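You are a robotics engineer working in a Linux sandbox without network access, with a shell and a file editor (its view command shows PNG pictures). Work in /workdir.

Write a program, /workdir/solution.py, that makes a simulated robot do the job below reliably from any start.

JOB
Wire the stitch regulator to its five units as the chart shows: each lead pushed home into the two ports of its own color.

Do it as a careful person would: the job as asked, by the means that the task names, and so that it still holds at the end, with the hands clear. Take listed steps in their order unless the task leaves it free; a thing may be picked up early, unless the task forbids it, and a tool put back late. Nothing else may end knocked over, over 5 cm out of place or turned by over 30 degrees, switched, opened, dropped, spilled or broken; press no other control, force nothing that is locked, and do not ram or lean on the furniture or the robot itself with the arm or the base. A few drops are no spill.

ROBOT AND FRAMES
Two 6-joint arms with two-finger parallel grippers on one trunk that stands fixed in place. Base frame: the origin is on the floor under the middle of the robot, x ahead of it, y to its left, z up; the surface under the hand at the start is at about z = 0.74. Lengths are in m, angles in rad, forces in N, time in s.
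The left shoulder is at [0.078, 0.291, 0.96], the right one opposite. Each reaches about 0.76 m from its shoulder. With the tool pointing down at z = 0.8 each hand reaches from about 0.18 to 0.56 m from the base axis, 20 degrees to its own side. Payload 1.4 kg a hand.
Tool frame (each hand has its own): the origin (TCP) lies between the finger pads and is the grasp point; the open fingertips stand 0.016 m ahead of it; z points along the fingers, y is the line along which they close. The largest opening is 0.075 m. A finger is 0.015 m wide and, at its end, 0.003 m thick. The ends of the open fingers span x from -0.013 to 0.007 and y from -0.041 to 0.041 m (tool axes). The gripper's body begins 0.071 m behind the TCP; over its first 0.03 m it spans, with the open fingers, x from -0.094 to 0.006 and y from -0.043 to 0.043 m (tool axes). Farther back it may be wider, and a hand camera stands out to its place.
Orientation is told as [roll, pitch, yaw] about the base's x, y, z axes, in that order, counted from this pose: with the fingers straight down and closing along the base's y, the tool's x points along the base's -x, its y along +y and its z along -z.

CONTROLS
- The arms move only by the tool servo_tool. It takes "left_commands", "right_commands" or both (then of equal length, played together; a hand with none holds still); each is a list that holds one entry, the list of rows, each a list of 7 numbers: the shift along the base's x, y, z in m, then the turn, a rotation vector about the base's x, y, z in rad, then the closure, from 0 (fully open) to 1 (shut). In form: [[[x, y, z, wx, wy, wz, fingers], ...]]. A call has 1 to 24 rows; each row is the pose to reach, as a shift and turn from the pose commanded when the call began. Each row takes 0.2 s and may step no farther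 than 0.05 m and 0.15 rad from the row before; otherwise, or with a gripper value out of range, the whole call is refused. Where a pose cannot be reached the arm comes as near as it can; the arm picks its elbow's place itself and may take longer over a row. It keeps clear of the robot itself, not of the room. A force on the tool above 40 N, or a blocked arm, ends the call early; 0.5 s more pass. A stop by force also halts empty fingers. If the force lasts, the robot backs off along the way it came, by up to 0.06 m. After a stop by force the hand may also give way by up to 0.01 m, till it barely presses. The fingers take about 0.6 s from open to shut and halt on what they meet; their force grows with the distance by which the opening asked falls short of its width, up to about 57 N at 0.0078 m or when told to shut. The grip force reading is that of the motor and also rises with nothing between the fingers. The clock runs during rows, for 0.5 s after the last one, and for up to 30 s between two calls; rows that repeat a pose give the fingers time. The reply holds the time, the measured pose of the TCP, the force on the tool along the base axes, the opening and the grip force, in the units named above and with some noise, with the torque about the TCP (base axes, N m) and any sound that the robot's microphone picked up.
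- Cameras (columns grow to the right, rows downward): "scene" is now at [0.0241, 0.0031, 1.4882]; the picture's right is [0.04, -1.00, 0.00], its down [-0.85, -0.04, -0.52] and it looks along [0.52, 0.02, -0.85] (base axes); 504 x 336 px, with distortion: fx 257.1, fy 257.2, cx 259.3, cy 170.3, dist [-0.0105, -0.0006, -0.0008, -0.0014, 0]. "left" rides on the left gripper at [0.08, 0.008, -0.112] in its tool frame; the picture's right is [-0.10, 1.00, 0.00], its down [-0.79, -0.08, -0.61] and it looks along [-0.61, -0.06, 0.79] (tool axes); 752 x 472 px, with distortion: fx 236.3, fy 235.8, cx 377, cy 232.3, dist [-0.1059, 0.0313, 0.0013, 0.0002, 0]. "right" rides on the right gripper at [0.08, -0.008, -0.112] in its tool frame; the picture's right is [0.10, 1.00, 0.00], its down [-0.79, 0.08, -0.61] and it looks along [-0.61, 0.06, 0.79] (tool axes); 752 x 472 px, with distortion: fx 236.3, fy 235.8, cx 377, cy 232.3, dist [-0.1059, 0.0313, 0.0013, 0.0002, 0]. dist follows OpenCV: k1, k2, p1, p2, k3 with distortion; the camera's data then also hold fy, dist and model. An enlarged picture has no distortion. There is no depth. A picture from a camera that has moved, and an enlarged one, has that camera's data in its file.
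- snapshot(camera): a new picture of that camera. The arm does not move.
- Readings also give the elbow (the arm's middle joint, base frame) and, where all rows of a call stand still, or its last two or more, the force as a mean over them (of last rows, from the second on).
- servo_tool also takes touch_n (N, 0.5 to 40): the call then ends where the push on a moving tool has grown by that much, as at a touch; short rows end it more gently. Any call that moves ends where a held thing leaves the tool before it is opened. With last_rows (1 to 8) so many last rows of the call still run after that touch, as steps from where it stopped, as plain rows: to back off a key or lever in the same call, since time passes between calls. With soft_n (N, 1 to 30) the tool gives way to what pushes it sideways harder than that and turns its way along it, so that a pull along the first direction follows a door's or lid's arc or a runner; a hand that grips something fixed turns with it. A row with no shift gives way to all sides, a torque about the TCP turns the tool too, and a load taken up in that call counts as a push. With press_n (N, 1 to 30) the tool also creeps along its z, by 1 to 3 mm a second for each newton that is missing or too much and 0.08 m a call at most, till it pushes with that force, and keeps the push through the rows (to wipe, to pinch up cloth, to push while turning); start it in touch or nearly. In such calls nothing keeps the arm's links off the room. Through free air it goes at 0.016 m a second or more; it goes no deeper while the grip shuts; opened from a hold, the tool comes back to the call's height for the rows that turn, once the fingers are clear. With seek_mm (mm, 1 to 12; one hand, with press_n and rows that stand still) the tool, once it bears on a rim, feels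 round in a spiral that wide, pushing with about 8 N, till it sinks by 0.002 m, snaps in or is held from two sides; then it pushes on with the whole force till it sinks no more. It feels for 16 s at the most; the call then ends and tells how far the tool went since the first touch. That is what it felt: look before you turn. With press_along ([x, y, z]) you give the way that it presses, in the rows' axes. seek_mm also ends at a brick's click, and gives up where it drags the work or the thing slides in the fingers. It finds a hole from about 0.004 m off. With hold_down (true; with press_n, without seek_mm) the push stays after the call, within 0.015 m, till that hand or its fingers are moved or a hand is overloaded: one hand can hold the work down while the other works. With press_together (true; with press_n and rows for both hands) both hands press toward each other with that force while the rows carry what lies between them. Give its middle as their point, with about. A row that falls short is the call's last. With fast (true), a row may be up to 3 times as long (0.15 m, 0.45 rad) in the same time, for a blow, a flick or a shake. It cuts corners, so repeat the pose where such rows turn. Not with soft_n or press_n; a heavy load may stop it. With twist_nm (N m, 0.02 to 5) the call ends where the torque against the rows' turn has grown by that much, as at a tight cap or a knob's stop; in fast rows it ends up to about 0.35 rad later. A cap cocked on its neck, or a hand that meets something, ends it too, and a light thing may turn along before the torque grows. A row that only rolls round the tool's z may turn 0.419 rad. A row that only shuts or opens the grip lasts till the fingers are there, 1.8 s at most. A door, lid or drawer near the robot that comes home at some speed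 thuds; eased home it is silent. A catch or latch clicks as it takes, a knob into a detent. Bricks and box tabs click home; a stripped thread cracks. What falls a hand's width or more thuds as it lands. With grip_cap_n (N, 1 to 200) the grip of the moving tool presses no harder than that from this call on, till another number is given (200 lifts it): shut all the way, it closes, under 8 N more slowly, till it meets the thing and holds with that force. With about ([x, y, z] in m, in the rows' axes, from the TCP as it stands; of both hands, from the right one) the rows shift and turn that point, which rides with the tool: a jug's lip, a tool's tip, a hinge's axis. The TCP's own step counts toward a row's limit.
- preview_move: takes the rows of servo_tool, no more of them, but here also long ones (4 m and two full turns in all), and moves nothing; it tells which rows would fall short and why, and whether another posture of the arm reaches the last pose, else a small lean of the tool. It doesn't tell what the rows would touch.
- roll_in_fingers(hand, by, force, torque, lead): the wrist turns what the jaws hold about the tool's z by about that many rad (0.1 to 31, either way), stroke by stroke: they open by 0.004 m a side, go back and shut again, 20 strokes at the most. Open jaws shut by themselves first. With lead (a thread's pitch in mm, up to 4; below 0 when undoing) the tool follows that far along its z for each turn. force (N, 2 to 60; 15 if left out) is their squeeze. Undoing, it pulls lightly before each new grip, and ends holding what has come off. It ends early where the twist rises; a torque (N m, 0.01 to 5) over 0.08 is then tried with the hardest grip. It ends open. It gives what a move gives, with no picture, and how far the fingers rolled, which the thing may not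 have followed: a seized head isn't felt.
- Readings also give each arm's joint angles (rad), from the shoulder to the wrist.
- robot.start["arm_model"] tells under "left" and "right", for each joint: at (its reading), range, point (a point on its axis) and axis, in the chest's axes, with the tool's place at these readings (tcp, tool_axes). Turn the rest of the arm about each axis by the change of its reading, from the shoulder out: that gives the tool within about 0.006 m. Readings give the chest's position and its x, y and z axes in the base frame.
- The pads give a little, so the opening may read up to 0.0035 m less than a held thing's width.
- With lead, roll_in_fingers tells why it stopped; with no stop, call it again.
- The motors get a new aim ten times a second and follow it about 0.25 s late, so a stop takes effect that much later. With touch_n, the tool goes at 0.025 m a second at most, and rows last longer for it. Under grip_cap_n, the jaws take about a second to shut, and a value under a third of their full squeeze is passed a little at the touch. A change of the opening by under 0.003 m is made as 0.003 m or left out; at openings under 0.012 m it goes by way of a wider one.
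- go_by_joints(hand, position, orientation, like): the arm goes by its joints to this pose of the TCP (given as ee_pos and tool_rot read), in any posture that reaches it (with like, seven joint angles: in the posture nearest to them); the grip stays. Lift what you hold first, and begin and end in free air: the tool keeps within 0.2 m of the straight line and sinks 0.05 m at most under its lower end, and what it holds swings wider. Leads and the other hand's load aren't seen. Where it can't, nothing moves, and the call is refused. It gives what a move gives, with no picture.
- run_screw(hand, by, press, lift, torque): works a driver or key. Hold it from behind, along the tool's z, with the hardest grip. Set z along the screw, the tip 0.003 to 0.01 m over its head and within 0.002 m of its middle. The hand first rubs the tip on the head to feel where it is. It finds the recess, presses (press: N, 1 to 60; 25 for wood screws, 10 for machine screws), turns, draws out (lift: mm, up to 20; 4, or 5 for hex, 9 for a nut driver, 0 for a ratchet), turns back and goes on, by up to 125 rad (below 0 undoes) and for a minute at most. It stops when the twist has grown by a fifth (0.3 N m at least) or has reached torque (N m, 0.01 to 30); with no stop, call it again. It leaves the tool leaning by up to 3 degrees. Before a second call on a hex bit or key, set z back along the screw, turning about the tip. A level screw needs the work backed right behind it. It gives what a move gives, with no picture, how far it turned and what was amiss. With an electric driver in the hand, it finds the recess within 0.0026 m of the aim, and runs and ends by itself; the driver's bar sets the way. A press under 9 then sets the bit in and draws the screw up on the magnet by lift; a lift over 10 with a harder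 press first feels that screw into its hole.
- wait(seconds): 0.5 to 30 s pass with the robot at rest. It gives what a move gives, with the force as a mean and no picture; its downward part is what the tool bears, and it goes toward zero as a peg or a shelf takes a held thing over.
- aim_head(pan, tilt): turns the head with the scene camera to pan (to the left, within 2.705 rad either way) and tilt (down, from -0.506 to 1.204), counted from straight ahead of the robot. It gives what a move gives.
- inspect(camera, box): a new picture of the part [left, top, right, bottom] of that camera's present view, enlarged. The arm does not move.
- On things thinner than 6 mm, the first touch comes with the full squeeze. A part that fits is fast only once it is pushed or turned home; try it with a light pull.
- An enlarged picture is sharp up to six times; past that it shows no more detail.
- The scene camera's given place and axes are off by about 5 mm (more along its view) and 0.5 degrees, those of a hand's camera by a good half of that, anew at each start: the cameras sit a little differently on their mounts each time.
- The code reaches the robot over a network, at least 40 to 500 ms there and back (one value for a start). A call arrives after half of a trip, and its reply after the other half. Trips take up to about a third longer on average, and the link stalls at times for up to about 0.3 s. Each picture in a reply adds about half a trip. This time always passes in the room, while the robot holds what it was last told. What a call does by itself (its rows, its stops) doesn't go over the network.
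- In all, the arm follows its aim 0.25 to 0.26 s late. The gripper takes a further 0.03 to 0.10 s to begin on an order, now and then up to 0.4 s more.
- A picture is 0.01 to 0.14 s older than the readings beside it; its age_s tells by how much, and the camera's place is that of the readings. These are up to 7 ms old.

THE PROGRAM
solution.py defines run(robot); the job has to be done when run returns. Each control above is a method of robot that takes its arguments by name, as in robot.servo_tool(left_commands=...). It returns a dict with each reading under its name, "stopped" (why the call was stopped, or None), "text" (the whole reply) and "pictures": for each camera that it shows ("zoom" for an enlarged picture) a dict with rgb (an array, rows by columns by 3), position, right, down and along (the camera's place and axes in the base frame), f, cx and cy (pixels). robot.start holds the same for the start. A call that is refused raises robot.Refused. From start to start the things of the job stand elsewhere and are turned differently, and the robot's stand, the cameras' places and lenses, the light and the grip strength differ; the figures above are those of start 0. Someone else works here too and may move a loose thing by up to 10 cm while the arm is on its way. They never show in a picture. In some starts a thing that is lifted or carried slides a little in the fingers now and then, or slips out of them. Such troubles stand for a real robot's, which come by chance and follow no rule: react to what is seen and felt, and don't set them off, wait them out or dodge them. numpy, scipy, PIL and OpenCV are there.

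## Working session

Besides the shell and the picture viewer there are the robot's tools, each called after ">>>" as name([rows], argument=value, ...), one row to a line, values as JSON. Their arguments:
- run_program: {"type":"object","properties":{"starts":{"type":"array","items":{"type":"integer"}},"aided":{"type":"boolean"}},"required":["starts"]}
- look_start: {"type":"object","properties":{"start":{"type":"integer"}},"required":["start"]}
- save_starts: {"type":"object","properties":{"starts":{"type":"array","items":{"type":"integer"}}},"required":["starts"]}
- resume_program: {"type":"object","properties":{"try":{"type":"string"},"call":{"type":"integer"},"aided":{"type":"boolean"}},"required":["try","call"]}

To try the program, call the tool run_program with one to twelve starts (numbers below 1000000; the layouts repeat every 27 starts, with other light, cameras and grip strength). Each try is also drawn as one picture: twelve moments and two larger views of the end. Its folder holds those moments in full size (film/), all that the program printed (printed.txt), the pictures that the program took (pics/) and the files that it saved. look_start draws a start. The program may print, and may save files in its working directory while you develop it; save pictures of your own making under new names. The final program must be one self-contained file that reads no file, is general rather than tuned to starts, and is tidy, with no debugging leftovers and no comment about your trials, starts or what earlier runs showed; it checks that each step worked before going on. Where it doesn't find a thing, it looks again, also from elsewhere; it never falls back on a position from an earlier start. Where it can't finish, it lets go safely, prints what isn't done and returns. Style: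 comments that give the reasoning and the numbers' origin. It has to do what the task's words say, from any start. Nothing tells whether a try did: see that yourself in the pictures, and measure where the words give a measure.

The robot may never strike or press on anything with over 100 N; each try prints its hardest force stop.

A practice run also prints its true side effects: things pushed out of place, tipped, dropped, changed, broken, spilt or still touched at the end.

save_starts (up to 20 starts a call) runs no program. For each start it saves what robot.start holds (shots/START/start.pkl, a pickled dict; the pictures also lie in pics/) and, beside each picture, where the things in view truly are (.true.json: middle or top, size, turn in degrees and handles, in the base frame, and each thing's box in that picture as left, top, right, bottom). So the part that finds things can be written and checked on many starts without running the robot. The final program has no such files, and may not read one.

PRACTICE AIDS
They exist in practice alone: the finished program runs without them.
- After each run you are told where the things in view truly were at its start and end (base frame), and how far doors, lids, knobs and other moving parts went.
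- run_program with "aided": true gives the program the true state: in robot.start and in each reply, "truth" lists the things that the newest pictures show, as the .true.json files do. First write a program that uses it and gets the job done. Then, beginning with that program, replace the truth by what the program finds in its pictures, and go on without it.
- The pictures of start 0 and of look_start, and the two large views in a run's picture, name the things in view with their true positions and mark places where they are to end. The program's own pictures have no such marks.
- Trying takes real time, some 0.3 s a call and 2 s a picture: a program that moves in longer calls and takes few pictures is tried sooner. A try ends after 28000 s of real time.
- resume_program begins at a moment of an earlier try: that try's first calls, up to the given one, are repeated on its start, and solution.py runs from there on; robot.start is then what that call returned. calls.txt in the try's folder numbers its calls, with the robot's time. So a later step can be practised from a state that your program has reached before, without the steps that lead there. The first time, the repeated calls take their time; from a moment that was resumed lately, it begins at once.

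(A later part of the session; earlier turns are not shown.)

>>> run_program(starts=[54,55,56,57,58,59,60,61,62,65,66,67], aided=true)

```text
start 54: the program ran to its end; ended at 1062 s after 615 calls; force stops 0; side effects: none; picture: runs/035_start54/film.png
truly, at the start (base frame, m): black lead middle [0.439, 0.34, 0.743]; black plug middle [0.357, 0.412, 0.747], turned 72.0 degrees; black plug middle [0.33, 0.332, 0.747], turned 72.0 degrees; yellow lead middle [0.517, 0.195, 0.743]; yellow plug middle [0.426, 0.207, 0.747], turned 121.0 degrees; yellow plug middle [0.47, 0.135, 0.747], turned 121.0 degrees; green lead middle [0.534, 0.041, 0.754]; green plug middle [0.492, 0.065, 0.747], turned 84.0 degrees; green plug middle [0.484, -0.018, 0.747], turned 84.0 degrees; blue lead middle [0.423, -0.13, 0.743]; blue plug middle [0.334, -0.068, 0.747], turned 78.0 degrees; blue plug middle [0.316, -0.15, 0.747], turned 78.0 degrees; red lead middle [0.494, -0.267, 0.743]; red plug middle [0.389, -0.3, 0.747], turned 126.0 degrees; red plug middle [0.439, -0.368, 0.747], turned 126.0 degrees
truly, at the end (base frame, m): black lead middle [0.447, 0.267, 0.763]; black plug middle [0.53, 0.15, 0.782], turned -90.0 degrees; black plug middle [0.53, 0.385, 0.782], turned -90.0 degrees; yellow lead middle [0.516, 0.201, 0.76]; yellow plug middle [0.531, 0.305, 0.782], turned -90.0 degrees; yellow plug middle [0.531, 0.1, 0.782], turned -90.0 degrees; green lead middle [0.499, 0.12, 0.78]; green plug middle [0.531, 0.228, 0.782], turned -90.0 degrees; green plug middle [0.532, 0.05, 0.782], turned -90.0 degrees; blue lead middle [0.503, -0.095, 0.762]; blue plug middle [0.529, 0.0, 0.782], turned -90.0 degrees; blue plug middle [0.53, -0.155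, 0.782], turned -90.0 degrees; red lead middle [0.487, -0.163, 0.761]; red plug middle [0.54, -0.05, 0.782], turned -90.0 degrees; red plug middle [0.54, -0.265, 0.782], turned -90.0 degrees
520 SETBACK the fingers do not hold the plug alone
All ten plugs are home.
calls 615 clock 1058.3

start 55: the program ran to its end; ended at 1159 s after 624 calls; force stops 0; side effects: none; picture: runs/035_start55/film.png
truly, at the start (base frame, m): black lead middle [0.478, 0.405, 0.743]; black plug middle [0.427, 0.458, 0.747], turned 79.0 degrees; black plug middle [0.411, 0.375, 0.747], turned 79.0 degrees; yellow lead middle [0.469, 0.252, 0.743]; yellow plug middle [0.383, 0.304, 0.747], turned 112.0 degrees; yellow plug middle [0.414, 0.226, 0.747], turned 112.0 degrees; green lead middle [0.386, 0.155, 0.743]; green plug middle [0.276, 0.133, 0.747], turned 127.0 degrees; green plug middle [0.326, 0.066, 0.747], turned 127.0 degrees; blue lead middle [0.479, -0.029, 0.743]; blue plug middle [0.407, 0.015, 0.747], turned 121.0 degrees; blue plug middle [0.451, -0.056, 0.747], turned 121.0 degrees; red lead middle [0.493, -0.217, 0.744]; red plug middle [0.439, -0.21, 0.747], turned 96.0 degrees; red plug middle [0.448, -0.294, 0.747], turned 96.0 degrees; quilting thread cone middle [0.425, 0.65, 0.79], turned -90.0 degrees
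truly, at the end (base frame, m): black lead middle [0.431, 0.321, 0.766]; black plug middle [0.48, 0.435, 0.782], turned -90.0 degrees; black plug middle [0.48, 0.2, 0.782], turned -90.0 degrees; yellow lead middle [0.449, 0.265, 0.769]; yellow plug middle [0.481, 0.355, 0.782], turned -90.0 degrees; yellow plug middle [0.481, 0.15, 0.782], turned -90.0 degrees; green lead middle [0.387, 0.192, 0.761]; green plug middle [0.482, 0.1, 0.782], turned -90.0 degrees; green plug middle [0.481, 0.278, 0.782], turned -90.0 degrees; blue lead middle [0.441, -0.042, 0.764]; blue plug middle [0.479, 0.05, 0.782], turned -90.0 degrees; blue plug middle [0.479, -0.105, 0.782], turned -90.0 degrees; red lead middle [0.438, -0.107, 0.773]; red plug middle [0.49, 0.0, 0.782], turned -90.0 degrees; red plug middle [0.49, -0.215, 0.782], turned -90.0 degrees
128 SETBACK out of reach
All ten plugs are home.
calls 624 clock 1154.2

start 56: the program ran to its end; ended at 1611 s after 789 calls; force stops 0; side effects: none; picture: runs/035_start56/film.png
truly, at the start (base frame, m): black lead middle [0.46, 0.373, 0.743]; black plug middle [0.387, 0.463, 0.747], turned 87.0 degrees; black plug middle [0.382, 0.379, 0.747], turned 87.0 degrees; yellow lead middle [0.468, 0.157, 0.743]; yellow plug middle [0.405, 0.132, 0.747], turned 101.0 degrees; yellow plug middle [0.42, 0.049, 0.747], turned 102.0 degrees; green lead middle [0.371, 0.07, 0.743]; green plug middle [0.273, 0.139, 0.747], turned 82.0 degrees; green plug middle [0.263, 0.056, 0.747], turned 83.0 degrees; blue lead middle [0.469, -0.086, 0.743]; blue plug middle [0.379, -0.055, 0.747], turned 125.0 degrees; blue plug middle [0.428, -0.124, 0.747], turned 125.0 degrees; red lead middle [0.444, -0.232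, 0.743]; red plug middle [0.341, -0.178, 0.747], turned 89.0 degrees; red plug middle [0.339, -0.262, 0.747], turned 89.0 degrees; quilting thread cone middle [0.425, 0.6, 0.79], turned -90.0 degrees
truly, at the end (base frame, m): black lead middle [0.419, 0.259, 0.771]; black plug middle [0.48, 0.385, 0.782], turned -90.0 degrees; black plug middle [0.48, 0.15, 0.782], turned -90.0 degrees; yellow lead middle [0.459, 0.205, 0.76]; yellow plug middle [0.481, 0.305, 0.782], turned -90.0 degrees; yellow plug middle [0.481, 0.1, 0.782], turned -90.0 degrees; green lead middle [0.432, 0.137, 0.763]; green plug middle [0.481, 0.228, 0.782], turned -90.0 degrees; green plug middle [0.481, 0.05, 0.782], turned -90.0 degrees; blue lead middle [0.456, -0.076, 0.759]; blue plug middle [0.479, 0.0, 0.782], turned -90.0 degrees; blue plug middle [0.479, -0.155, 0.782], turned -90.0 degrees; red lead middle [0.399, -0.154, 0.764]; red plug middle [0.49, -0.265, 0.782], turned -90.0 degrees; red plug middle [0.49, -0.05, 0.782], turned -90.0 degrees; quilting thread cone middle [0.425, 0.6, 0.79], turned -90.0 degrees
269 SETBACK out of reach
427 SETBACK the plug did not go in
524 SETBACK the fingers do not hold the plug alone
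586 SETBACK no free way
All ten plugs are home.
calls 788 clock 1605.5

start 57: the program ran to its end; ended at 1126 s after 679 calls; force stops 0; side effects: none; picture: runs/035_start57/film.png
truly, at the start (base frame, m): black lead middle [0.438, 0.276, 0.743]; black plug middle [0.344, 0.331, 0.747], turned 84.0 degrees; black plug middle [0.334, 0.248, 0.747], turned 82.0 degrees; yellow lead middle [0.476, 0.113, 0.743]; yellow plug middle [0.395, 0.152, 0.747], turned 113.0 degrees; yellow plug middle [0.428, 0.075, 0.747], turned 113.0 degrees; green lead middle [0.474, -0.055, 0.743]; green plug middle [0.402, -0.033, 0.747], turned 110.0 degrees; green plug middle [0.43, -0.112, 0.747], turned 110.0 degrees; blue lead middle [0.444, -0.205, 0.743]; blue plug middle [0.342, -0.182, 0.747], turned 102.0 degrees; blue plug middle [0.36, -0.264, 0.747], turned 102.0 degrees; red lead middle [0.447, -0.34, 0.743]; red plug middle [0.333, -0.331, 0.747], turned 120.0 degrees; red plug middle [0.376, -0.404, 0.747], turned 120.0 degrees
truly, at the end (base frame, m): black lead middle [0.447, 0.165, 0.761]; black plug middle [0.48, 0.285, 0.782], turned -90.0 degrees; black plug middle [0.48, 0.05, 0.782], turned -90.0 degrees; yellow lead middle [0.464, 0.1, 0.76]; yellow plug middle [0.481, 0.205, 0.782], turned -90.0 degrees; yellow plug middle [0.481, 0.0, 0.782], turned -90.0 degrees; green lead middle [0.435, 0.032, 0.76]; green plug middle [0.481, 0.128, 0.782], turned -90.0 degrees; green plug middle [0.481, -0.05, 0.782], turned -90.0 degrees; blue lead middle [0.466, -0.196, 0.762]; blue plug middle [0.479, -0.1, 0.782], turned -90.0 degrees; blue plug middle [0.479, -0.255, 0.782], turned -90.0 degrees; red lead middle [0.425,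 -0.257, 0.758]; red plug middle [0.49, -0.15, 0.782], turned -90.0 degrees; red plug middle [0.49, -0.365, 0.782], turned -90.0 degrees; quilting thread cone middle [0.425, 0.5, 0.79], turned -90.0 degrees
63 SETBACK the plug did not go in
301 SETBACK no free way
All ten plugs are home.
calls 679 clock 1121.8

start 58: the program ran to its end; ended at 1607 s after 890 calls; force stops 0; side effects: none; picture: runs/035_start58/film.png
truly, at the start (base frame, m): black lead middle [0.489, 0.351, 0.743]; black plug middle [0.399, 0.405, 0.747], turned 79.0 degrees; black plug middle [0.384, 0.322, 0.747], turned 79.0 degrees; yellow lead middle [0.523, 0.144, 0.744]; yellow plug middle [0.481, 0.143, 0.747], turned 73.0 degrees; yellow plug middle [0.457, 0.063, 0.747], turned 73.0 degrees; green lead middle [0.479, 0.055, 0.743]; green plug middle [0.366, 0.079, 0.747], turned 115.0 degrees; green plug middle [0.402, 0.004, 0.747], turned 115.0 degrees; blue lead middle [0.499, -0.112, 0.743]; blue plug middle [0.415, -0.081, 0.747], turned 80.0 degrees; blue plug middle [0.401, -0.164, 0.747], turned 80.0 degrees; red lead middle [0.446, -0.263, 0.743]; red plug middle [0.344, -0.211, 0.747], turned 85.0 degrees; red plug middle [0.337, -0.295, 0.747], turned 85.0 degrees
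truly, at the end (base frame, m): black lead middle [0.448, 0.265, 0.762]; black plug middle [0.53, 0.15, 0.782], turned -90.0 degrees; black plug middle [0.53, 0.385, 0.782], turned -90.0 degrees; yellow lead middle [0.496, 0.204, 0.762]; yellow plug middle [0.531, 0.305, 0.782], turned -90.0 degrees; yellow plug middle [0.531, 0.1, 0.782], turned -91.0 degrees; green lead middle [0.499, 0.141, 0.764]; green plug middle [0.531, 0.05, 0.782], turned 90.0 degrees; green plug middle [0.531, 0.228, 0.782], turned -90.0 degrees; blue lead middle [0.518, -0.093, 0.762]; blue plug middle [0.529, 0.0, 0.782], turned -90.0 degrees; blue plug middle [0.529, -0.155, 0.782], turned -90.0 degrees; red lead middle [0.505, -0.155, 0.761]; red plug middle [0.54, -0.05, 0.782], turned -90.0 degrees; red plug middle [0.54, -0.265, 0.782], turned -90.0 degrees
84 SETBACK no free way
117 SETBACK the fingers do not hold the plug alone
227 SETBACK the fingers did not get round the plug
266 SETBACK the fingers did not get round the plug
327 SETBACK out of reach
489 SETBACK the plug did not go in
All ten plugs are home.
calls 890 clock 1602.2

start 59: the program ran to its end; ended at 1129 s after 707 calls; force stops 0; side effects: none; picture: runs/035_start59/film.png
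truly, at the start (base frame, m): black lead middle [0.452, 0.374, 0.745]; black plug middle [0.389, 0.471, 0.747], turned 75.0 degrees; black plug middle [0.367, 0.39, 0.747], turned 75.0 degrees; yellow lead middle [0.456, 0.236, 0.745]; yellow plug middle [0.402, 0.341, 0.747], turned 69.0 degrees; yellow plug middle [0.372, 0.263, 0.747], turned 69.0 degrees; green lead middle [0.411, 0.059, 0.743]; green plug middle [0.304, 0.089, 0.747], turned 97.0 degrees; green plug middle [0.314, 0.006, 0.747], turned 97.0 degrees; blue lead middle [0.466, -0.095, 0.743]; blue plug middle [0.383, -0.047, 0.747], turned 92.0 degrees; blue plug middle [0.386, -0.13, 0.747], turned 92.0 degrees; red lead middle [0.47, -0.257, 0.743]; red plug middle [0.372, -0.252, 0.747], turned 118.0 degrees; red plug middle [0.411, -0.326, 0.747], turned 118.0 degrees; wiring chart middle [0.713, 0.092, 0.873], turned -92.0 degrees
truly, at the end (base frame, m): black lead middle [0.414, 0.28, 0.773]; black plug middle [0.48, 0.385, 0.782], turned -90.0 degrees; black plug middle [0.48, 0.15, 0.782], turned -90.0 degrees; yellow lead middle [0.456, 0.198, 0.768]; yellow plug middle [0.481, 0.305, 0.782], turned -90.0 degrees; yellow plug middle [0.482, 0.1, 0.782], turned -90.0 degrees; green lead middle [0.426, 0.166, 0.766]; green plug middle [0.481, 0.05, 0.782], turned 90.0 degrees; green plug middle [0.481, 0.228, 0.782], turned -90.0 degrees; blue lead middle [0.467, -0.092, 0.759]; blue plug middle [0.479, 0.0, 0.782], turned -90.0 degrees; blue plug middle [0.479, -0.155, 0.782], turned -90.0 degrees; red lead middle [0.429, -0.161, 0.76]; red plug middle [0.49, -0.05, 0.782], turned -90.0 degrees; red plug middle [0.49, -0.265, 0.782], turned -90.0 degrees; quilting thread cone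 middle [0.425, 0.6, 0.79], turned -90.0 degrees
390 SETBACK the plug did not go in
485 SETBACK no free way
All ten plugs are home.
calls 707 clock 1126.0

start 60: the program ran to its end; ended at 1218 s after 804 calls; force stops 0; side effects: none; picture: runs/035_start60/film.png
truly, at the start (base frame, m): black lead middle [0.41, 0.462, 0.743]; black plug middle [0.302, 0.469, 0.747], turned 109.0 degrees; black plug middle [0.329, 0.39, 0.747], turned 109.0 degrees; yellow lead middle [0.389, 0.267, 0.743]; yellow plug middle [0.279, 0.267, 0.747], turned 112.0 degrees; yellow plug middle [0.311, 0.189, 0.747], turned 112.0 degrees; green lead middle [0.469, 0.074, 0.743]; green plug middle [0.433, 0.102, 0.747], turned 52.0 degrees; green plug middle [0.381, 0.036, 0.747], turned 52.0 degrees; blue lead middle [0.476, -0.064, 0.744]; blue plug middle [0.436, -0.024, 0.747], turned 65.0 degrees; blue plug middle [0.4, -0.1, 0.747], turned 65.0 degrees; red lead middle [0.472, -0.213, 0.743]; red plug middle [0.388, -0.215, 0.747], turned 118.0 degrees; red plug middle [0.428, -0.289, 0.747], turned 118.0 degrees
truly, at the end (base frame, m): black lead middle [0.398, 0.316, 0.761]; black plug middle [0.48, 0.2, 0.782], turned -90.0 degrees; black plug middle [0.48, 0.435, 0.782], turned -90.0 degrees; yellow lead middle [0.461, 0.246, 0.761]; yellow plug middle [0.481, 0.355, 0.782], turned -90.0 degrees; yellow plug middle [0.481, 0.15, 0.782], turned -90.0 degrees; green lead middle [0.443, 0.197, 0.776]; green plug middle [0.481, 0.278, 0.782], turned -90.0 degrees; green plug middle [0.481, 0.1, 0.782], turned -90.0 degrees; blue lead middle [0.467, -0.03, 0.761]; blue plug middle [0.479, 0.05, 0.782], turned -90.0 degrees; blue plug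 middle [0.479, -0.105, 0.782], turned -90.0 degrees; red lead middle [0.43, -0.109, 0.768]; red plug middle [0.49, 0.0, 0.782], turned -90.0 degrees; red plug middle [0.49, -0.215, 0.782], turned -90.0 degrees
446 SETBACK the fingers do not hold the plug alone
All ten plugs are home.
calls 804 clock 1215.0

start 61: the program ran to its end; ended at 1535 s after 855 calls; force stops 0; side effects: none; picture: runs/035_start61/film.png
truly, at the start (base frame, m): black lead middle [0.514, 0.371, 0.743]; black plug middle [0.463, 0.461, 0.747], turned 65.0 degrees; black plug middle [0.427, 0.385, 0.747], turned 65.0 degrees; yellow lead middle [0.507, 0.149, 0.743]; yellow plug middle [0.427, 0.141, 0.747], turned 95.0 degrees; yellow plug middle [0.434, 0.057, 0.747], turned 95.0 degrees; green lead middle [0.43, 0.063, 0.743]; green plug middle [0.318, 0.102, 0.747], turned 104.0 degrees; green plug middle [0.338, 0.021, 0.747], turned 104.0 degrees; blue lead middle [0.518, -0.106, 0.743]; blue plug middle [0.442, -0.072, 0.747], turned 88.0 degrees; blue plug middle [0.44, -0.156, 0.747], turned 88.0 degrees; red lead middle [0.507, -0.273, 0.743]; red plug middle [0.439, -0.235, 0.747], turned 63.0 degrees; red plug middle [0.401, -0.31, 0.747], turned 63.0 degrees
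truly, at the end (base frame, m): black lead middle [0.475, 0.268, 0.76]; black plug middle [0.53, 0.385, 0.782], turned -90.0 degrees; black plug middle [0.53, 0.15, 0.782], turned -90.0 degrees; yellow lead middle [0.377, 0.247, 0.751]; yellow plug middle [0.531, 0.305, 0.782], turned -90.0 degrees; yellow plug middle [0.271, 0.235, 0.674], turned 114.0 degrees; green lead middle [0.44, 0.153, 0.76]; green plug middle [0.531, 0.05, 0.782], turned -90.0 degrees; green plug middle [0.531, 0.228, 0.782], turned -90.0 degrees; blue lead middle [0.513, -0.088, 0.759]; blue plug middle [0.529, 0.0, 0.782], turned -90.0 degrees; blue plug middle [0.529, -0.155, 0.783], turned -90.0 degrees; red lead middle [0.492, -0.155, 0.762]; red plug middle [0.54, -0.05, 0.782], turned -90.0 degrees; red plug middle [0.54, -0.265, 0.782], turned -90.0 degrees
430 SETBACK the plug did not go in
541 SETBACK the fingers did not get round the plug
560 SETBACK the fingers did not get round the plug
579 SETBACK the fingers did not get round the plug
598 SETBACK the fingers did not get round the plug
Not done: the yellow lead is not home in the regulator.
calls 855 clock 1530.9

start 62: the program ran to its end; ended at 1336 s after 722 calls; force stops 0; side effects: none; picture: runs/035_start62/film.png
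truly, at the start (base frame, m): black lead middle [0.411, 0.321, 0.743]; black plug middle [0.311, 0.363, 0.747], turned 90.0 degrees; black plug middle [0.311, 0.279, 0.747], turned 90.0 degrees; yellow lead middle [0.451, 0.187, 0.743]; yellow plug middle [0.347, 0.224, 0.747], turned 93.0 degrees; yellow plug middle [0.351, 0.141, 0.747], turned 93.0 degrees; green lead middle [0.512, 0.014, 0.743]; green plug middle [0.424, 0.074, 0.747], turned 94.0 degrees; green plug middle [0.43, -0.01, 0.747], turned 94.0 degrees; blue lead middle [0.441, -0.117, 0.743]; blue plug middle [0.334, -0.134, 0.747], turned 122.0 degrees; blue plug middle [0.378, -0.205, 0.747], turned 122.0 degrees; red lead middle [0.514, -0.306, 0.743]; red plug middle [0.426, -0.269, 0.747], turned 85.0 degrees; red plug middle [0.419, -0.353, 0.747], turned 85.0 degrees
truly, at the end (base frame, m): black lead middle [0.489, 0.219, 0.767]; black plug middle [0.53, 0.335, 0.782], turned -90.0 degrees; black plug middle [0.53, 0.1, 0.782], turned -90.0 degrees; yellow lead middle [0.493, 0.144, 0.762]; yellow plug middle [0.531, 0.255, 0.782], turned -90.0 degrees; yellow plug middle [0.531, 0.05, 0.782], turned -90.0 degrees; green lead middle [0.461, 0.118, 0.762]; green plug middle [0.531, 0.0, 0.782], turned 90.0 degrees; green plug middle [0.531, 0.178, 0.782], turned -90.0 degrees; blue lead middle [0.436, -0.126, 0.76]; blue plug middle [0.529, -0.205, 0.782], turned -90.0 degrees; blue plug middle [0.529, -0.05, 0.782], turned -90.0 degrees; red lead middle [0.491, -0.207, 0.758]; red plug middle [0.54, -0.1, 0.782], turned -90.0 degrees; red plug middle [0.54, -0.315, 0.782], turned -90.0 degrees; quilting thread cone middle [0.475, 0.55, 0.79], turned -90.0 degrees
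265 SETBACK the plug did not go in
320 SETBACK no free way
485 SETBACK the fingers do not hold the plug alone
664 SETBACK no free way
All ten plugs are home.
calls 722 clock 1331.2

start 65: the program ran to its end; ended at 947 s after 612 calls; force stops 0; side effects: none; picture: runs/035_start65/film.png
truly, at the start (base frame, m): black lead middle [0.468, 0.395, 0.743]; black plug middle [0.386, 0.425, 0.747], turned 99.0 degrees; black plug middle [0.398, 0.342, 0.747], turned 99.0 degrees; yellow lead middle [0.408, 0.226, 0.743]; yellow plug middle [0.314, 0.284, 0.747], turned 80.0 degrees; yellow plug middle [0.3, 0.202, 0.747], turned 80.0 degrees; green lead middle [0.45, 0.102, 0.743]; green plug middle [0.342, 0.114, 0.747], turned 116.0 degrees; green plug middle [0.379, 0.039, 0.747], turned 116.0 degrees; blue lead middle [0.433, -0.016, 0.743]; blue plug middle [0.326, -0.03, 0.747], turned 120.0 degrees; blue plug middle [0.367, -0.103, 0.747], turned 120.0 degrees; red lead middle [0.469, -0.194, 0.743]; red plug middle [0.373, -0.165, 0.747], turned 113.0 degrees; red plug middle [0.405, -0.243, 0.747], turned 113.0 degrees
truly, at the end (base frame, m): black lead middle [0.436, 0.316, 0.757]; black plug middle [0.48, 0.435, 0.782], turned -90.0 degrees; black plug middle [0.48, 0.2, 0.782], turned -90.0 degrees; yellow lead middle [0.425, 0.258, 0.763]; yellow plug middle [0.482, 0.355, 0.782], turned -90.0 degrees; yellow plug middle [0.481, 0.15, 0.782], turned -90.0 degrees; green lead middle [0.451, 0.223, 0.764]; green plug middle [0.481, 0.1, 0.782], turned 89.0 degrees; green plug middle [0.481, 0.278, 0.782], turned -90.0 degrees; blue lead middle [0.386, -0.026, 0.76]; blue plug middle [0.479, -0.105, 0.782], turned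 -90.0 degrees; blue plug middle [0.479, 0.05, 0.782], turned -90.0 degrees; red lead middle [0.427, -0.112, 0.768]; red plug middle [0.49, 0.0, 0.782], turned -90.0 degrees; red plug middle [0.49, -0.215, 0.782], turned -90.0 degrees
487 SETBACK the fingers do not hold the plug alone
All ten plugs are home.
calls 612 clock 943.8

start 66: the program ran to its end; ended at 1050 s after 639 calls; force stops 0; side effects: none; picture: runs/035_start66/film.png
truly, at the start (base frame, m): black lead middle [0.522, 0.366, 0.748]; black plug middle [0.502, 0.451, 0.747], turned 50.0 degrees; black plug middle [0.448, 0.386, 0.747], turned 50.0 degrees; yellow lead middle [0.46, 0.233, 0.743]; yellow plug middle [0.356, 0.27, 0.747], turned 93.0 degrees; yellow plug middle [0.36, 0.186, 0.747], turned 93.0 degrees; green lead middle [0.526, -0.007, 0.744]; green plug middle [0.489, -0.006, 0.747], turned 69.0 degrees; green plug middle [0.458, -0.084, 0.747], turned 69.0 degrees; blue lead middle [0.486, -0.094, 0.743]; blue plug middle [0.386, -0.049, 0.747], turned 94.0 degrees; blue plug middle [0.391, -0.133, 0.747], turned 94.0 degrees; red lead middle [0.52, -0.264, 0.743]; red plug middle [0.474, -0.218, 0.747], turned 54.0 degrees; red plug middle [0.425, -0.286, 0.747], turned 54.0 degrees
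truly, at the end (base frame, m): black lead middle [0.489, 0.288, 0.782]; black plug middle [0.53, 0.385, 0.782], turned -89.0 degrees; black plug middle [0.53, 0.15, 0.782], turned -91.0 degrees; yellow lead middle [0.481, 0.193, 0.762]; yellow plug middle [0.531, 0.305, 0.782], turned -90.0 degrees; yellow plug middle [0.531, 0.1, 0.782], turned -90.0 degrees; green lead middle [0.454, 0.108, 0.767]; green plug middle [0.531, 0.05, 0.782], turned -90.0 degrees; green plug middle [0.531, 0.228, 0.782], turned -90.0 degrees; blue lead middle [0.509, -0.057, 0.762]; blue plug middle [0.529, 0.0, 0.782], turned -90.0 degrees; blue plug middle [0.529, -0.155, 0.782], turned -90.0 degrees; red lead middle [0.504, -0.147, 0.765]; red plug middle [0.54, -0.05, 0.782], turned -90.0 degrees; red plug middle [0.54, -0.265, 0.782], turned -90.0 degrees
588 SETBACK the fingers do not hold the plug alone
All ten plugs are home.
calls 639 clock 1047.0

start 67: the program ran to its end; ended at 1149 s after 590 calls; force stops 0; side effects: none; picture: runs/035_start67/film.png
truly, at the start (base frame, m): black lead middle [0.47, 0.327, 0.746]; black plug middle [0.447, 0.404, 0.747], turned 59.0 degrees; black plug middle [0.404, 0.332, 0.747], turned 59.0 degrees; yellow lead middle [0.414, 0.248, 0.743]; yellow plug middle [0.304, 0.285, 0.747], turned 103.0 degrees; yellow plug middle [0.323, 0.204, 0.747], turned 103.0 degrees; green lead middle [0.473, 0.04, 0.743]; green plug middle [0.406, 0.072, 0.747], turned 85.0 degrees; green plug middle [0.399, -0.012, 0.747], turned 85.0 degrees; blue lead middle [0.359, -0.06, 0.743]; blue plug middle [0.257, -0.008, 0.747], turned 95.0 degrees; blue plug middle [0.264, -0.091, 0.747], turned 95.0 degrees; red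 lead middle [0.449, -0.304, 0.743]; red plug middle [0.357, -0.27, 0.747], turned 80.0 degrees; red plug middle [0.342, -0.353, 0.747], turned 80.0 degrees; wiring chart middle [0.722, -0.004, 0.873], turned -81.0 degrees
truly, at the end (base frame, m): black lead middle [0.432, 0.282, 0.774]; black plug middle [0.48, 0.385, 0.782], turned -90.0 degrees; black plug middle [0.48, 0.15, 0.782], turned -91.0 degrees; yellow lead middle [0.431, 0.213, 0.762]; yellow plug middle [0.482, 0.305, 0.782], turned -90.0 degrees; yellow plug middle [0.481, 0.1, 0.782], turned -90.0 degrees; green lead middle [0.448, 0.142, 0.759]; green plug middle [0.482, 0.228, 0.782], turned -90.0 degrees; green plug middle [0.481, 0.05, 0.782], turned -90.0 degrees; blue lead middle [0.45, -0.06, 0.762]; blue plug middle [0.48, 0.0, 0.782], turned -90.0 degrees; blue plug middle [0.48, -0.155, 0.782], turned -90.0 degrees; red lead middle [0.418, -0.165, 0.76]; red plug middle [0.49, -0.05, 0.782], turned -90.0 degrees; red plug middle [0.49, -0.265, 0.782], turned -90.0 degrees; quilting thread cone middle [0.425, 0.6, 0.79], turned -90.0 degrees
All ten plugs are home.
calls 590 clock 1143.8
```

```bash
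cd /workdir; python3 brief.py 035_start61 300 900 | cut -c1-220; for s in 54 55 56 57 58 59 60 62 65 66 67; do echo == $s; python3 brief.py 035_start$s | grep -E '\*\*|TIP|<|P P P|f f|t[-0-9.]+ t|t[-0-9.]+ g' | cut -c1-170; done
```

```text
 t2.2 f P P! P   [329] yel(-116,92 185) yel(-108,8 185) gre(-225,53 194) gre(-205,-29 193) red(-150,-362 208) 
329 2.8 right red (-150,-362 208) B -12 -> (-80,-320 300) g   [345] red(-81,-328 298) 
345 0.4 right red (-81,-328 298) A 35 ->  9 g t1.5 f P P! P   [384]  
384 5.2 right yellow (-108,8 185) B 15 -> (-156,-93 255) g   [402] yel(-152,-85 212) yel(-144,89 150) 
402 2.8 left yellow (-152,-85 212) A 20 -> (-182,-85 249) 1 g g **  the plug did not go in   [437] yel(-187,78 137) yel(-183,-85 271) 
437 2.1 left yellow (-183,-85 271) A 35 ->  1 g TIP   [454] yel(-179,-78 275) 
454 3.1 left yellow (-179,-78 275) A 35 ->  1 g TIP   [469] yel(-194,-74 275) 
469 3.5 left yellow (-185,80 127) B 3 -> (-154,170 45) g   [485] yel(-209,-76 309) yel(-161,168 67) 
485 0.6 left yellow (-161,168 67) A 35 ->  1 g t1.9 f P! P   [526] yel(-204,-1 282) gre(-224,65 185) gre(-190,21 163) 
526 2.3 left yellow (-204,-1 282) A 35 ->  4 **  the fingers did not get round the plug   [545] yel(-203,7 279) gre(-187,28 160) 
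545 3.9 left yellow (-204,4 280) A 35 ->  4 **  the fingers did not get round the plug   [564]  
564 5.6 left yellow (-202,7 278) A 35 ->  4 **  the fingers did not get round the plug   [583]  
583 7.2 left yellow (-203,7 276) A 35 ->  4 **  the fingers did not get round the plug   [602] gre(-184,35 142) 
602 7.8 right yellow (-203,10 275) B 35 -> (-150,134 285) g TIP   [619] yel(-143,133 295) gre(-184,33 157) 
619 1.2 left yellow (-143,133 295) A 35 ->  4 g TIP   [634] yel(-193,136 275) 
634 1.3 left yellow (-193,136 275) A 35 ->  4 g TIP   [649] yel(-194,145 286) 
649 2.9 left yellow (-194,145 286) A 35 ->  4 g TIP   [664] yel(-219,146 270) 
664 1.5 left yellow (-219,146 270) A 35 ->  4 g TIP   [679] yel(-238,150 257) 
679 1.5 left yellow (-238,150 257) A 35 ->  4 g TIP   [694] yel(-254,157 250) 
694 3.4 left yellow (-254,157 250) A 35 ->  4 g TIP   [709] yel(-261,159 239) blu(-19,-208 160) 
709 4.7 left yellow (-261,159 239) A 20 -> (-231,159 270) 4 g TIP   [724]  
   [729] bla(-42,466 199) 
   [734]  
734 3.6 right green (-183,33 157) B 15 -> (-210,-140 270) g   [752] gre(-211,-136 232) 
   [757] bla(-39,486 197) 
   [762]  
762 1.3 left green (-211,-136 232) A 35 ->  2 g t1.4 f P P! P   [801] gre(-240,73 243) 
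801 2.6 left green (-240,73 243) A 35 ->  5 g t1.1 f P! P   [835]  
   [840]  
   [845]  
   [850] bla(-23,-318 177) blu(-23,-208 173) 
   [855] bla(-36,498 193) 

== 54
512 3.2 left black (-219,285 161) B -25 -> (-178,128 285) g **  the fingers do not hold the plug alone   [526]  
== 55
59 2.4 right blue (-127,56 106) A 35 ->  6 g t3. f f f f P! P   [116] blu(-185,-174 214) 
116 3.9 left blue (-185,-174 214) A 25 -> (-80,-270 315) g **  out of reach   [132] blu(-88,-268 305) 
== 56
36 2.2 right blue (-115,-275 270) A 20 -> (-85,-275 338) 8 g g t0.9 f f P! P   [90] blu(-156,-98 229) 
228 2.3 left yellow (-101,74 295) A 35 ->  4 g TIP   [243]  
243 2.7 left yellow (-102,79 297) A 35 ->  4 g TIP   [258] yel(-115,73 297) 
258 6.3 left yellow (-115,73 297) A 35 ->  4 g TIP <servo_tool None ["left hand out of reach, approached as far as the arm can: row 4 (row 4: the arm would meet t> **  ou
273 7.3 left yellow (-118,69 297) A 35 ->  4 g TIP   [288] yel(-125,61 263) 
288 2.9 left yellow (-125,61 263) A 35 ->  4 g t0.7 f f P P! P   [341]  
357 1.4 left black (-181,329 87) A 35 ->  3 g g g t3.6 f f f f f f **  the plug did not go in   [434] bla(-183,328 47) bla(-137,410 84) 
494 3.3 left black (-76,297 123) A -12 -> (-82,307 92) 0 g g g g **  the fingers do not hold the plug alone   [530] bla(-92,249 130) 
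585 4.1 left red (-144,-237 185) B 35 -> (-187,-123 90) **  no free way   [590]  
606 3.4 right red (-133,-438 238) A 20 -> (-103,-468 269) 7 g g t0.9 f P P P P! P   [653] red(-176,-225 292) 
653 0.7 right red (-176,-225 292) A 35 ->  9 g t1.7 f P P P! P   [694]  
== 57
34 3.4 left yellow (-65,126 204) A -25 -> (-95,156 282) 4 g g g **  the plug did not go in   [70] yel(-135,224 201) yel(-109,165 210) 
70 3.3 left yellow (-109,165 210) A -12 -> (-109,195 247) 4 g g t-6.5 f P P P P P! P   [133] yel(-152,210 200) 
300 3.8 left blue (-153,-133 192) B 42 -> (-114,-26 75) **  no free way   [305]  
440 1.8 right red (-125,-360 240) A 20 -> (-88,-379 270) 9 g g t1.9 f P P P! P   [486] red(-215,-159 171) 
== 58
34 0.4 left yellow (-88,205 76) A 35 ->  1 g t0.2 f f P! P   [74] bla(-19,254 164) yel(-89,18 194) 
74 4.1 right yellow (-89,18 194) B 15 -> (-170,99 270) **  no free way   [88]  
104 2.7 left yellow (-178,98 229) A 20 -> (-169,104 294) 4 g g **  the fingers do not hold the plug alone   [123] bla(-23,252 154) yel(-179,88 253) 
212 1.7 left green (-185,41 226) A 35 ->  5 **  the fingers did not get round the plug   [232]  
232 4.3 right green (-185,42 223) B 15 -> (-80,-42 285) g TIP   [251] gre(-93,-42 286) 
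251 1.3 left green (-93,-42 286) A 35 ->  5 **  the fingers did not get round the plug   [270] bla(-23,251 155) 
270 2.9 left green (-95,-46 284) A 35 ->  5 g TIP   [287] gre(-156,-46 270) 
287 1.5 left green (-156,-46 270) A 35 ->  5 g TIP   [302]  
302 3.0 left green (-151,-44 269) A 35 ->  5 g TIP   [317] gre(-178,-41 266) 
317 1.5 left green (-178,-41 266) A 35 ->  5 g TIP <servo_tool None ["left hand out of reach, approached as far as the arm can: row 10 (row 10: the arm would meet> **  ou
335 3.1 left green (-178,-42 266) A 35 ->  5 g TIP   [350] gre(-201,-39 271) 
350 1.6 left green (-201,-39 271) A 35 ->  5 g TIP   [367] gre(-199,-40 248) 
367 1.6 left green (-199,-40 248) A 35 ->  5 g TIP   [382] bla(-23,252 153) gre(-216,-36 264) 
382 3.2 left green (-216,-36 264) A 35 ->  5 g TIP   [398] gre(-219,-30 238) 
398 2.3 left green (-219,-30 238) A 35 ->  5 g TIP   [413] gre(-221,-29 258) 
413 3.2 left green (-221,-29 258) A 35 ->  5 g TIP   [429] gre(-234,1 194) 
429 3.2 left green (-234,1 194) A 3 -> (-204,1 236) 5 g g g g t-7.6 t-7.4 **  the plug did not go in   [496] gre(-191,9 293) 
557 1.6 right blue (-133,-16 116) A 35 ->  6 g t2.2 f f P! P   [607]  
624 1.0 right blue (-142,-220 286) A 38 ->  8 g t1.4 f f P! P   [663]  
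== 59
237 1.6 right red (-200,-121 129) A 35 ->  7 g t2. f P P P P! P   [280]  
320 2.9 left green (-194,56 208) A 3 -> (-177,58 284) 5 g g t-2.1 f P P! P t-1.9 f P! P **  the plug did not go in   [397] yel(-129,212 151) gre(-195,60 238) 
476 3.2 left black (-212,467 151) A 3 -> (-182,467 113) 3 g **  no free way   [493]  
577 3.5 left yellow (-142,242 98) A 20 -> (-70,255 24) 1 g g t0.6 f f P P! P   [634]  
== 60
185 1.9 left black (-186,248 135) A -12 -> (-186,248 101) 0 g TIP   [204]  
214 3.2 left black (-193,244 148) B -12 -> (-80,320 75) g TIP   [233] bla(-97,303 56) 
372 1.6 right blue (-111,-225 304) A 38 ->  8 g TIP   [387] blu(-129,-216 314) 
387 2.0 right blue (-129,-216 314) A 38 ->  8 g TIP   [402] blu(-133,-223 323) 
402 3.0 right blue (-133,-223 323) A 38 ->  8 g TIP   [417] blu(-146,-201 295) 
417 3.9 right blue (-146,-201 295) A 20 -> (-104,-202 311) 8 g TIP   [432] gre(-186,-185 194) blu(-161,-207 295) 
432 5.1 right blue (-161,-207 295) A 20 -> (-115,-206 311) 8 g g **  the fingers do not hold the plug alone   [452] blu(-116,-210 309) 
452 4.5 right blue (-116,-210 309) A 38 ->  8 g TIP   [467] blu(-131,-220 307) 
467 6.5 right blue (-131,-220 307) A 38 ->  8 g TIP   [482] blu(-131,-211 330) 
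482 3.2 right blue (-131,-211 330) A 38 ->  8 g TIP   [497]  
497 4.8 right blue (-134,-212 326) A 38 ->  8 g TIP   [512] blu(-140,-223 318) 
512 6.6 left blue (-140,-223 318) A 25 -> (-80,-190 315) g TIP   [529] blu(-83,-190 356) 
688 1.9 left green (-90,0 73) A 20 -> (-122,15 55) 2 g g t1.7 f f f f f P P! P   [756] gre(-190,-41 203) 
== 62
93 0.7 right red (-84,-325 291) A 35 ->  9 g t1.6 f P P P! P   [131]  
191 2.7 left green (-122,92 216) A 3 -> (-111,76 252) 5 g g g g t-3.5 f f f f f f **  the plug did not go in   [272] gre(-130,49 249) 
319 3.7 left blue (-211,-134 212) B 15 -> (-154,5 90) **  no free way   [324]  
401 0.7 right blue (-183,-236 280) A 38 ->  8 g t1. f f P! P   [440]  
456 2.7 left yellow (-124,323 108) A 20 -> (-154,323 54) 1 g g g g **  the fingers do not hold the plug alone   [491] yel(-144,342 94) 
491 1.1 left yellow (-144,342 94) A 35 ->  1 g t1.1 f f P P! P   [543] yel(-208,138 166) 
655 2.0 left black (-248,361 139) A -25 -> (-218,391 104) 0 g **  no free way   [672] bla(-245,353 140) 
== 65
274 2.7 right blue (-191,-146 285) A -12 -> (-168,-131 323) 8 g g g t-3.1 f f P! P   [334]  
474 2.1 left yellow (-160,-31 231) A 20 -> (-145,-11 264) 4 g g **  the fingers do not hold the plug alone   [493] yel(-149,-23 234) 
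== 66
292 1.8 right blue (-198,-12 145) A 35 ->  6 g t1.7 f f f f f f t1.8 f P! P   [381]  
566 3.4 left yellow (-200,59 227) A 20 -> (-180,54 260) 4 g g g **  the fingers do not hold the plug alone   [594] yel(-202,29 241) 
== 67
485 2.4 right blue (-173,-283 265) A 3 -> (-185,-263 289) 8 g g t1.4 f f f f P! P   [539]  
```

```bash
cd /workdir; cp -r src src_035; wc -l src/*.py; cat b.sh; cat exp/dbg.py
```

```text
   80 src/a_geo.py
  187 src/b_see.py
  192 src/c_plug.py
   52 src/d_fingers.py
  234 src/e_hand.py
   59 src/f_room.py
  140 src/g_space.py
   83 src/h_layout.py
  200 src/i_plan.py
  458 src/j_skills.py
   97 src/k_run.py
 1782 total
#!/bin/bash
cd /workdir; cat src/[a-y]_*.py "$@" > solution.py; python3 -m py_compile solution.py


import pickle, time
np.set_printoptions(precision=4,suppress=True,linewidth=200)
STEPS=50
FILLED=[]
def preset(job): job.space.filled|=set(FILLED); job.space.snapped|=set(FILLED); job.space.first_seen={n:{} for n in FILLED}
class Spy:
    def __init__(s,r): s.r=r; s.start=r.start; s.Refused=r.Refused; s.n=0; s.log=[]; s.truth=r.start.get('truth',[]); s.np=0; s.clock=0; s.moves=[]; s.pics=[]
    def __getattr__(s,name):
        def f(**k):
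            r=getattr(s.r,name)(**k); s.n+=1; s.clock=r.get('clock',s.clock)
            s.log.append((s.n,name,k,{a:b for a,b in r.items() if a!='pictures'}))
            if r.get('truth'): s.truth=r['truth']
            ex=[l for l in r['text'].split('\n') if l.strip() and not l.startswith(('left_','right_','chest','head','clock','left joints','right joints','stops so far','heard','stopped in'))]
            if name not in('snapshot','inspect') and (r['stopped'] or ex): note('  !',name,r['stopped'],ex)
            return r
        return f
SPY=None; OUT=None
def note(*a):
    line=f"{SPY.n} "+' '.join(str(x) for x in a)
    OUT.write(line+'\n'); OUT.flush()
    if 'SETBACK' in line or 'ERROR' in line: print(line[:150])
def fmt(P): return f"{(P.p*1e3).round(1)} {np.degrees(Rotation.from_matrix(P.R).as_euler('xyz')).round(1)}"
def f2(P): return f"({P.p[0]*1e3:.0f},{P.p[1]*1e3:.0f} {np.degrees(P.heading())%360:.0f})"
def d6(d): return f"{(d[:3]*1e3).round(1)} {np.degrees(d[3:]).round(1)}"
def truth_of(p,colour):
    T=[t for t in SPY.truth if t['name']==colour+' plug']
    return min(T,key=lambda t:np.linalg.norm(p-t['centre'])) if T else None
def off_truth(fit,colour):
    t=fit and truth_of(fit.p,colour)
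    return f"err {((fit.p-t['centre'])*1e3).round()} {np.degrees(wrap(fit.heading()-np.radians(t['yaw']+90))):.0f}" if t else ''
def tip_truth(colour,port):
    t=truth_of(port.p,colour)
    return f"true {((port.inv()(t['centre'])+X*(BODY[0]+TIPS[colour][0]))*1e3).round()} {t['yaw']} {t['tilt']}" if t else ''
def note_tip(tag,w): note('  '+tag,fmt(w.port.inv()@w.hand.tool@w.tip()),w.hand.force,w.hand.heard,tip_truth(w.colour,w.port))
def trace(hand,start,path,way): SPY.moves.append((SPY.n,hand.name,start,np.array(path),way,hand.q,hand.lead.copy()))
def note_layout(row,layout,loose):
    note('LAYOUT t=%.0f'%SPY.clock,' '.join(c[:3]+':'+''.join(f2(row.inv()@p)+'%.1f'%s for s,p in layout.plugs[c][:len(loose[c])+1]) for c in COLOURS if layout.plugs[c]),' '.join(o[:3]+'>'+u[:3] for o,u,p in layout.crossings))
    if layout.seated: note('SEATED',' '.join(f"{n}:{p*1e3:.1f}/{s:.1f}" for n,(p,s) in sorted(layout.seated.items())))
def note_step(row,s,L):
    note('STEP %.1f'%s.cost,s.hand.name,s.colour,f2(row.inv()@s.plug),'B' if s.backward else 'A',round(np.degrees(s.pitch)),'->','' if s.spot is None else f2(row.inv()@s.spot),'' if s.port is None else s.port)
_look=Hand.look
def look(self,*a,**k):
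    v=_look(self,*a,**k); SPY.pics.append((SPY.n,self.name,v.pose.p,v.pose.R,self.tool.p,self.tool.R,v.balance)); return v
Hand.look=look
_hlook=Head.look
def hlook(self,*a,**k):
    v=_hlook(self,*a,**k); SPY.pics.append((SPY.n,'head',v.pose.p,v.pose.R,None,None,v.balance)); return v
Head.look=hlook
_run=run
def run(robot):
    global SPY,OUT
    SPY=Spy(robot); OUT=open('notes.txt','w')
    try: _run(SPY)
    except Exception:
        import traceback; note('ERROR',traceback.format_exc()); print(traceback.format_exc()[-600:])
    finally: pickle.dump((SPY.log,SPY.pics,SPY.moves),open('log.pkl','wb')); OUT.close(); print('calls',SPY.n,'clock',SPY.clock)
```

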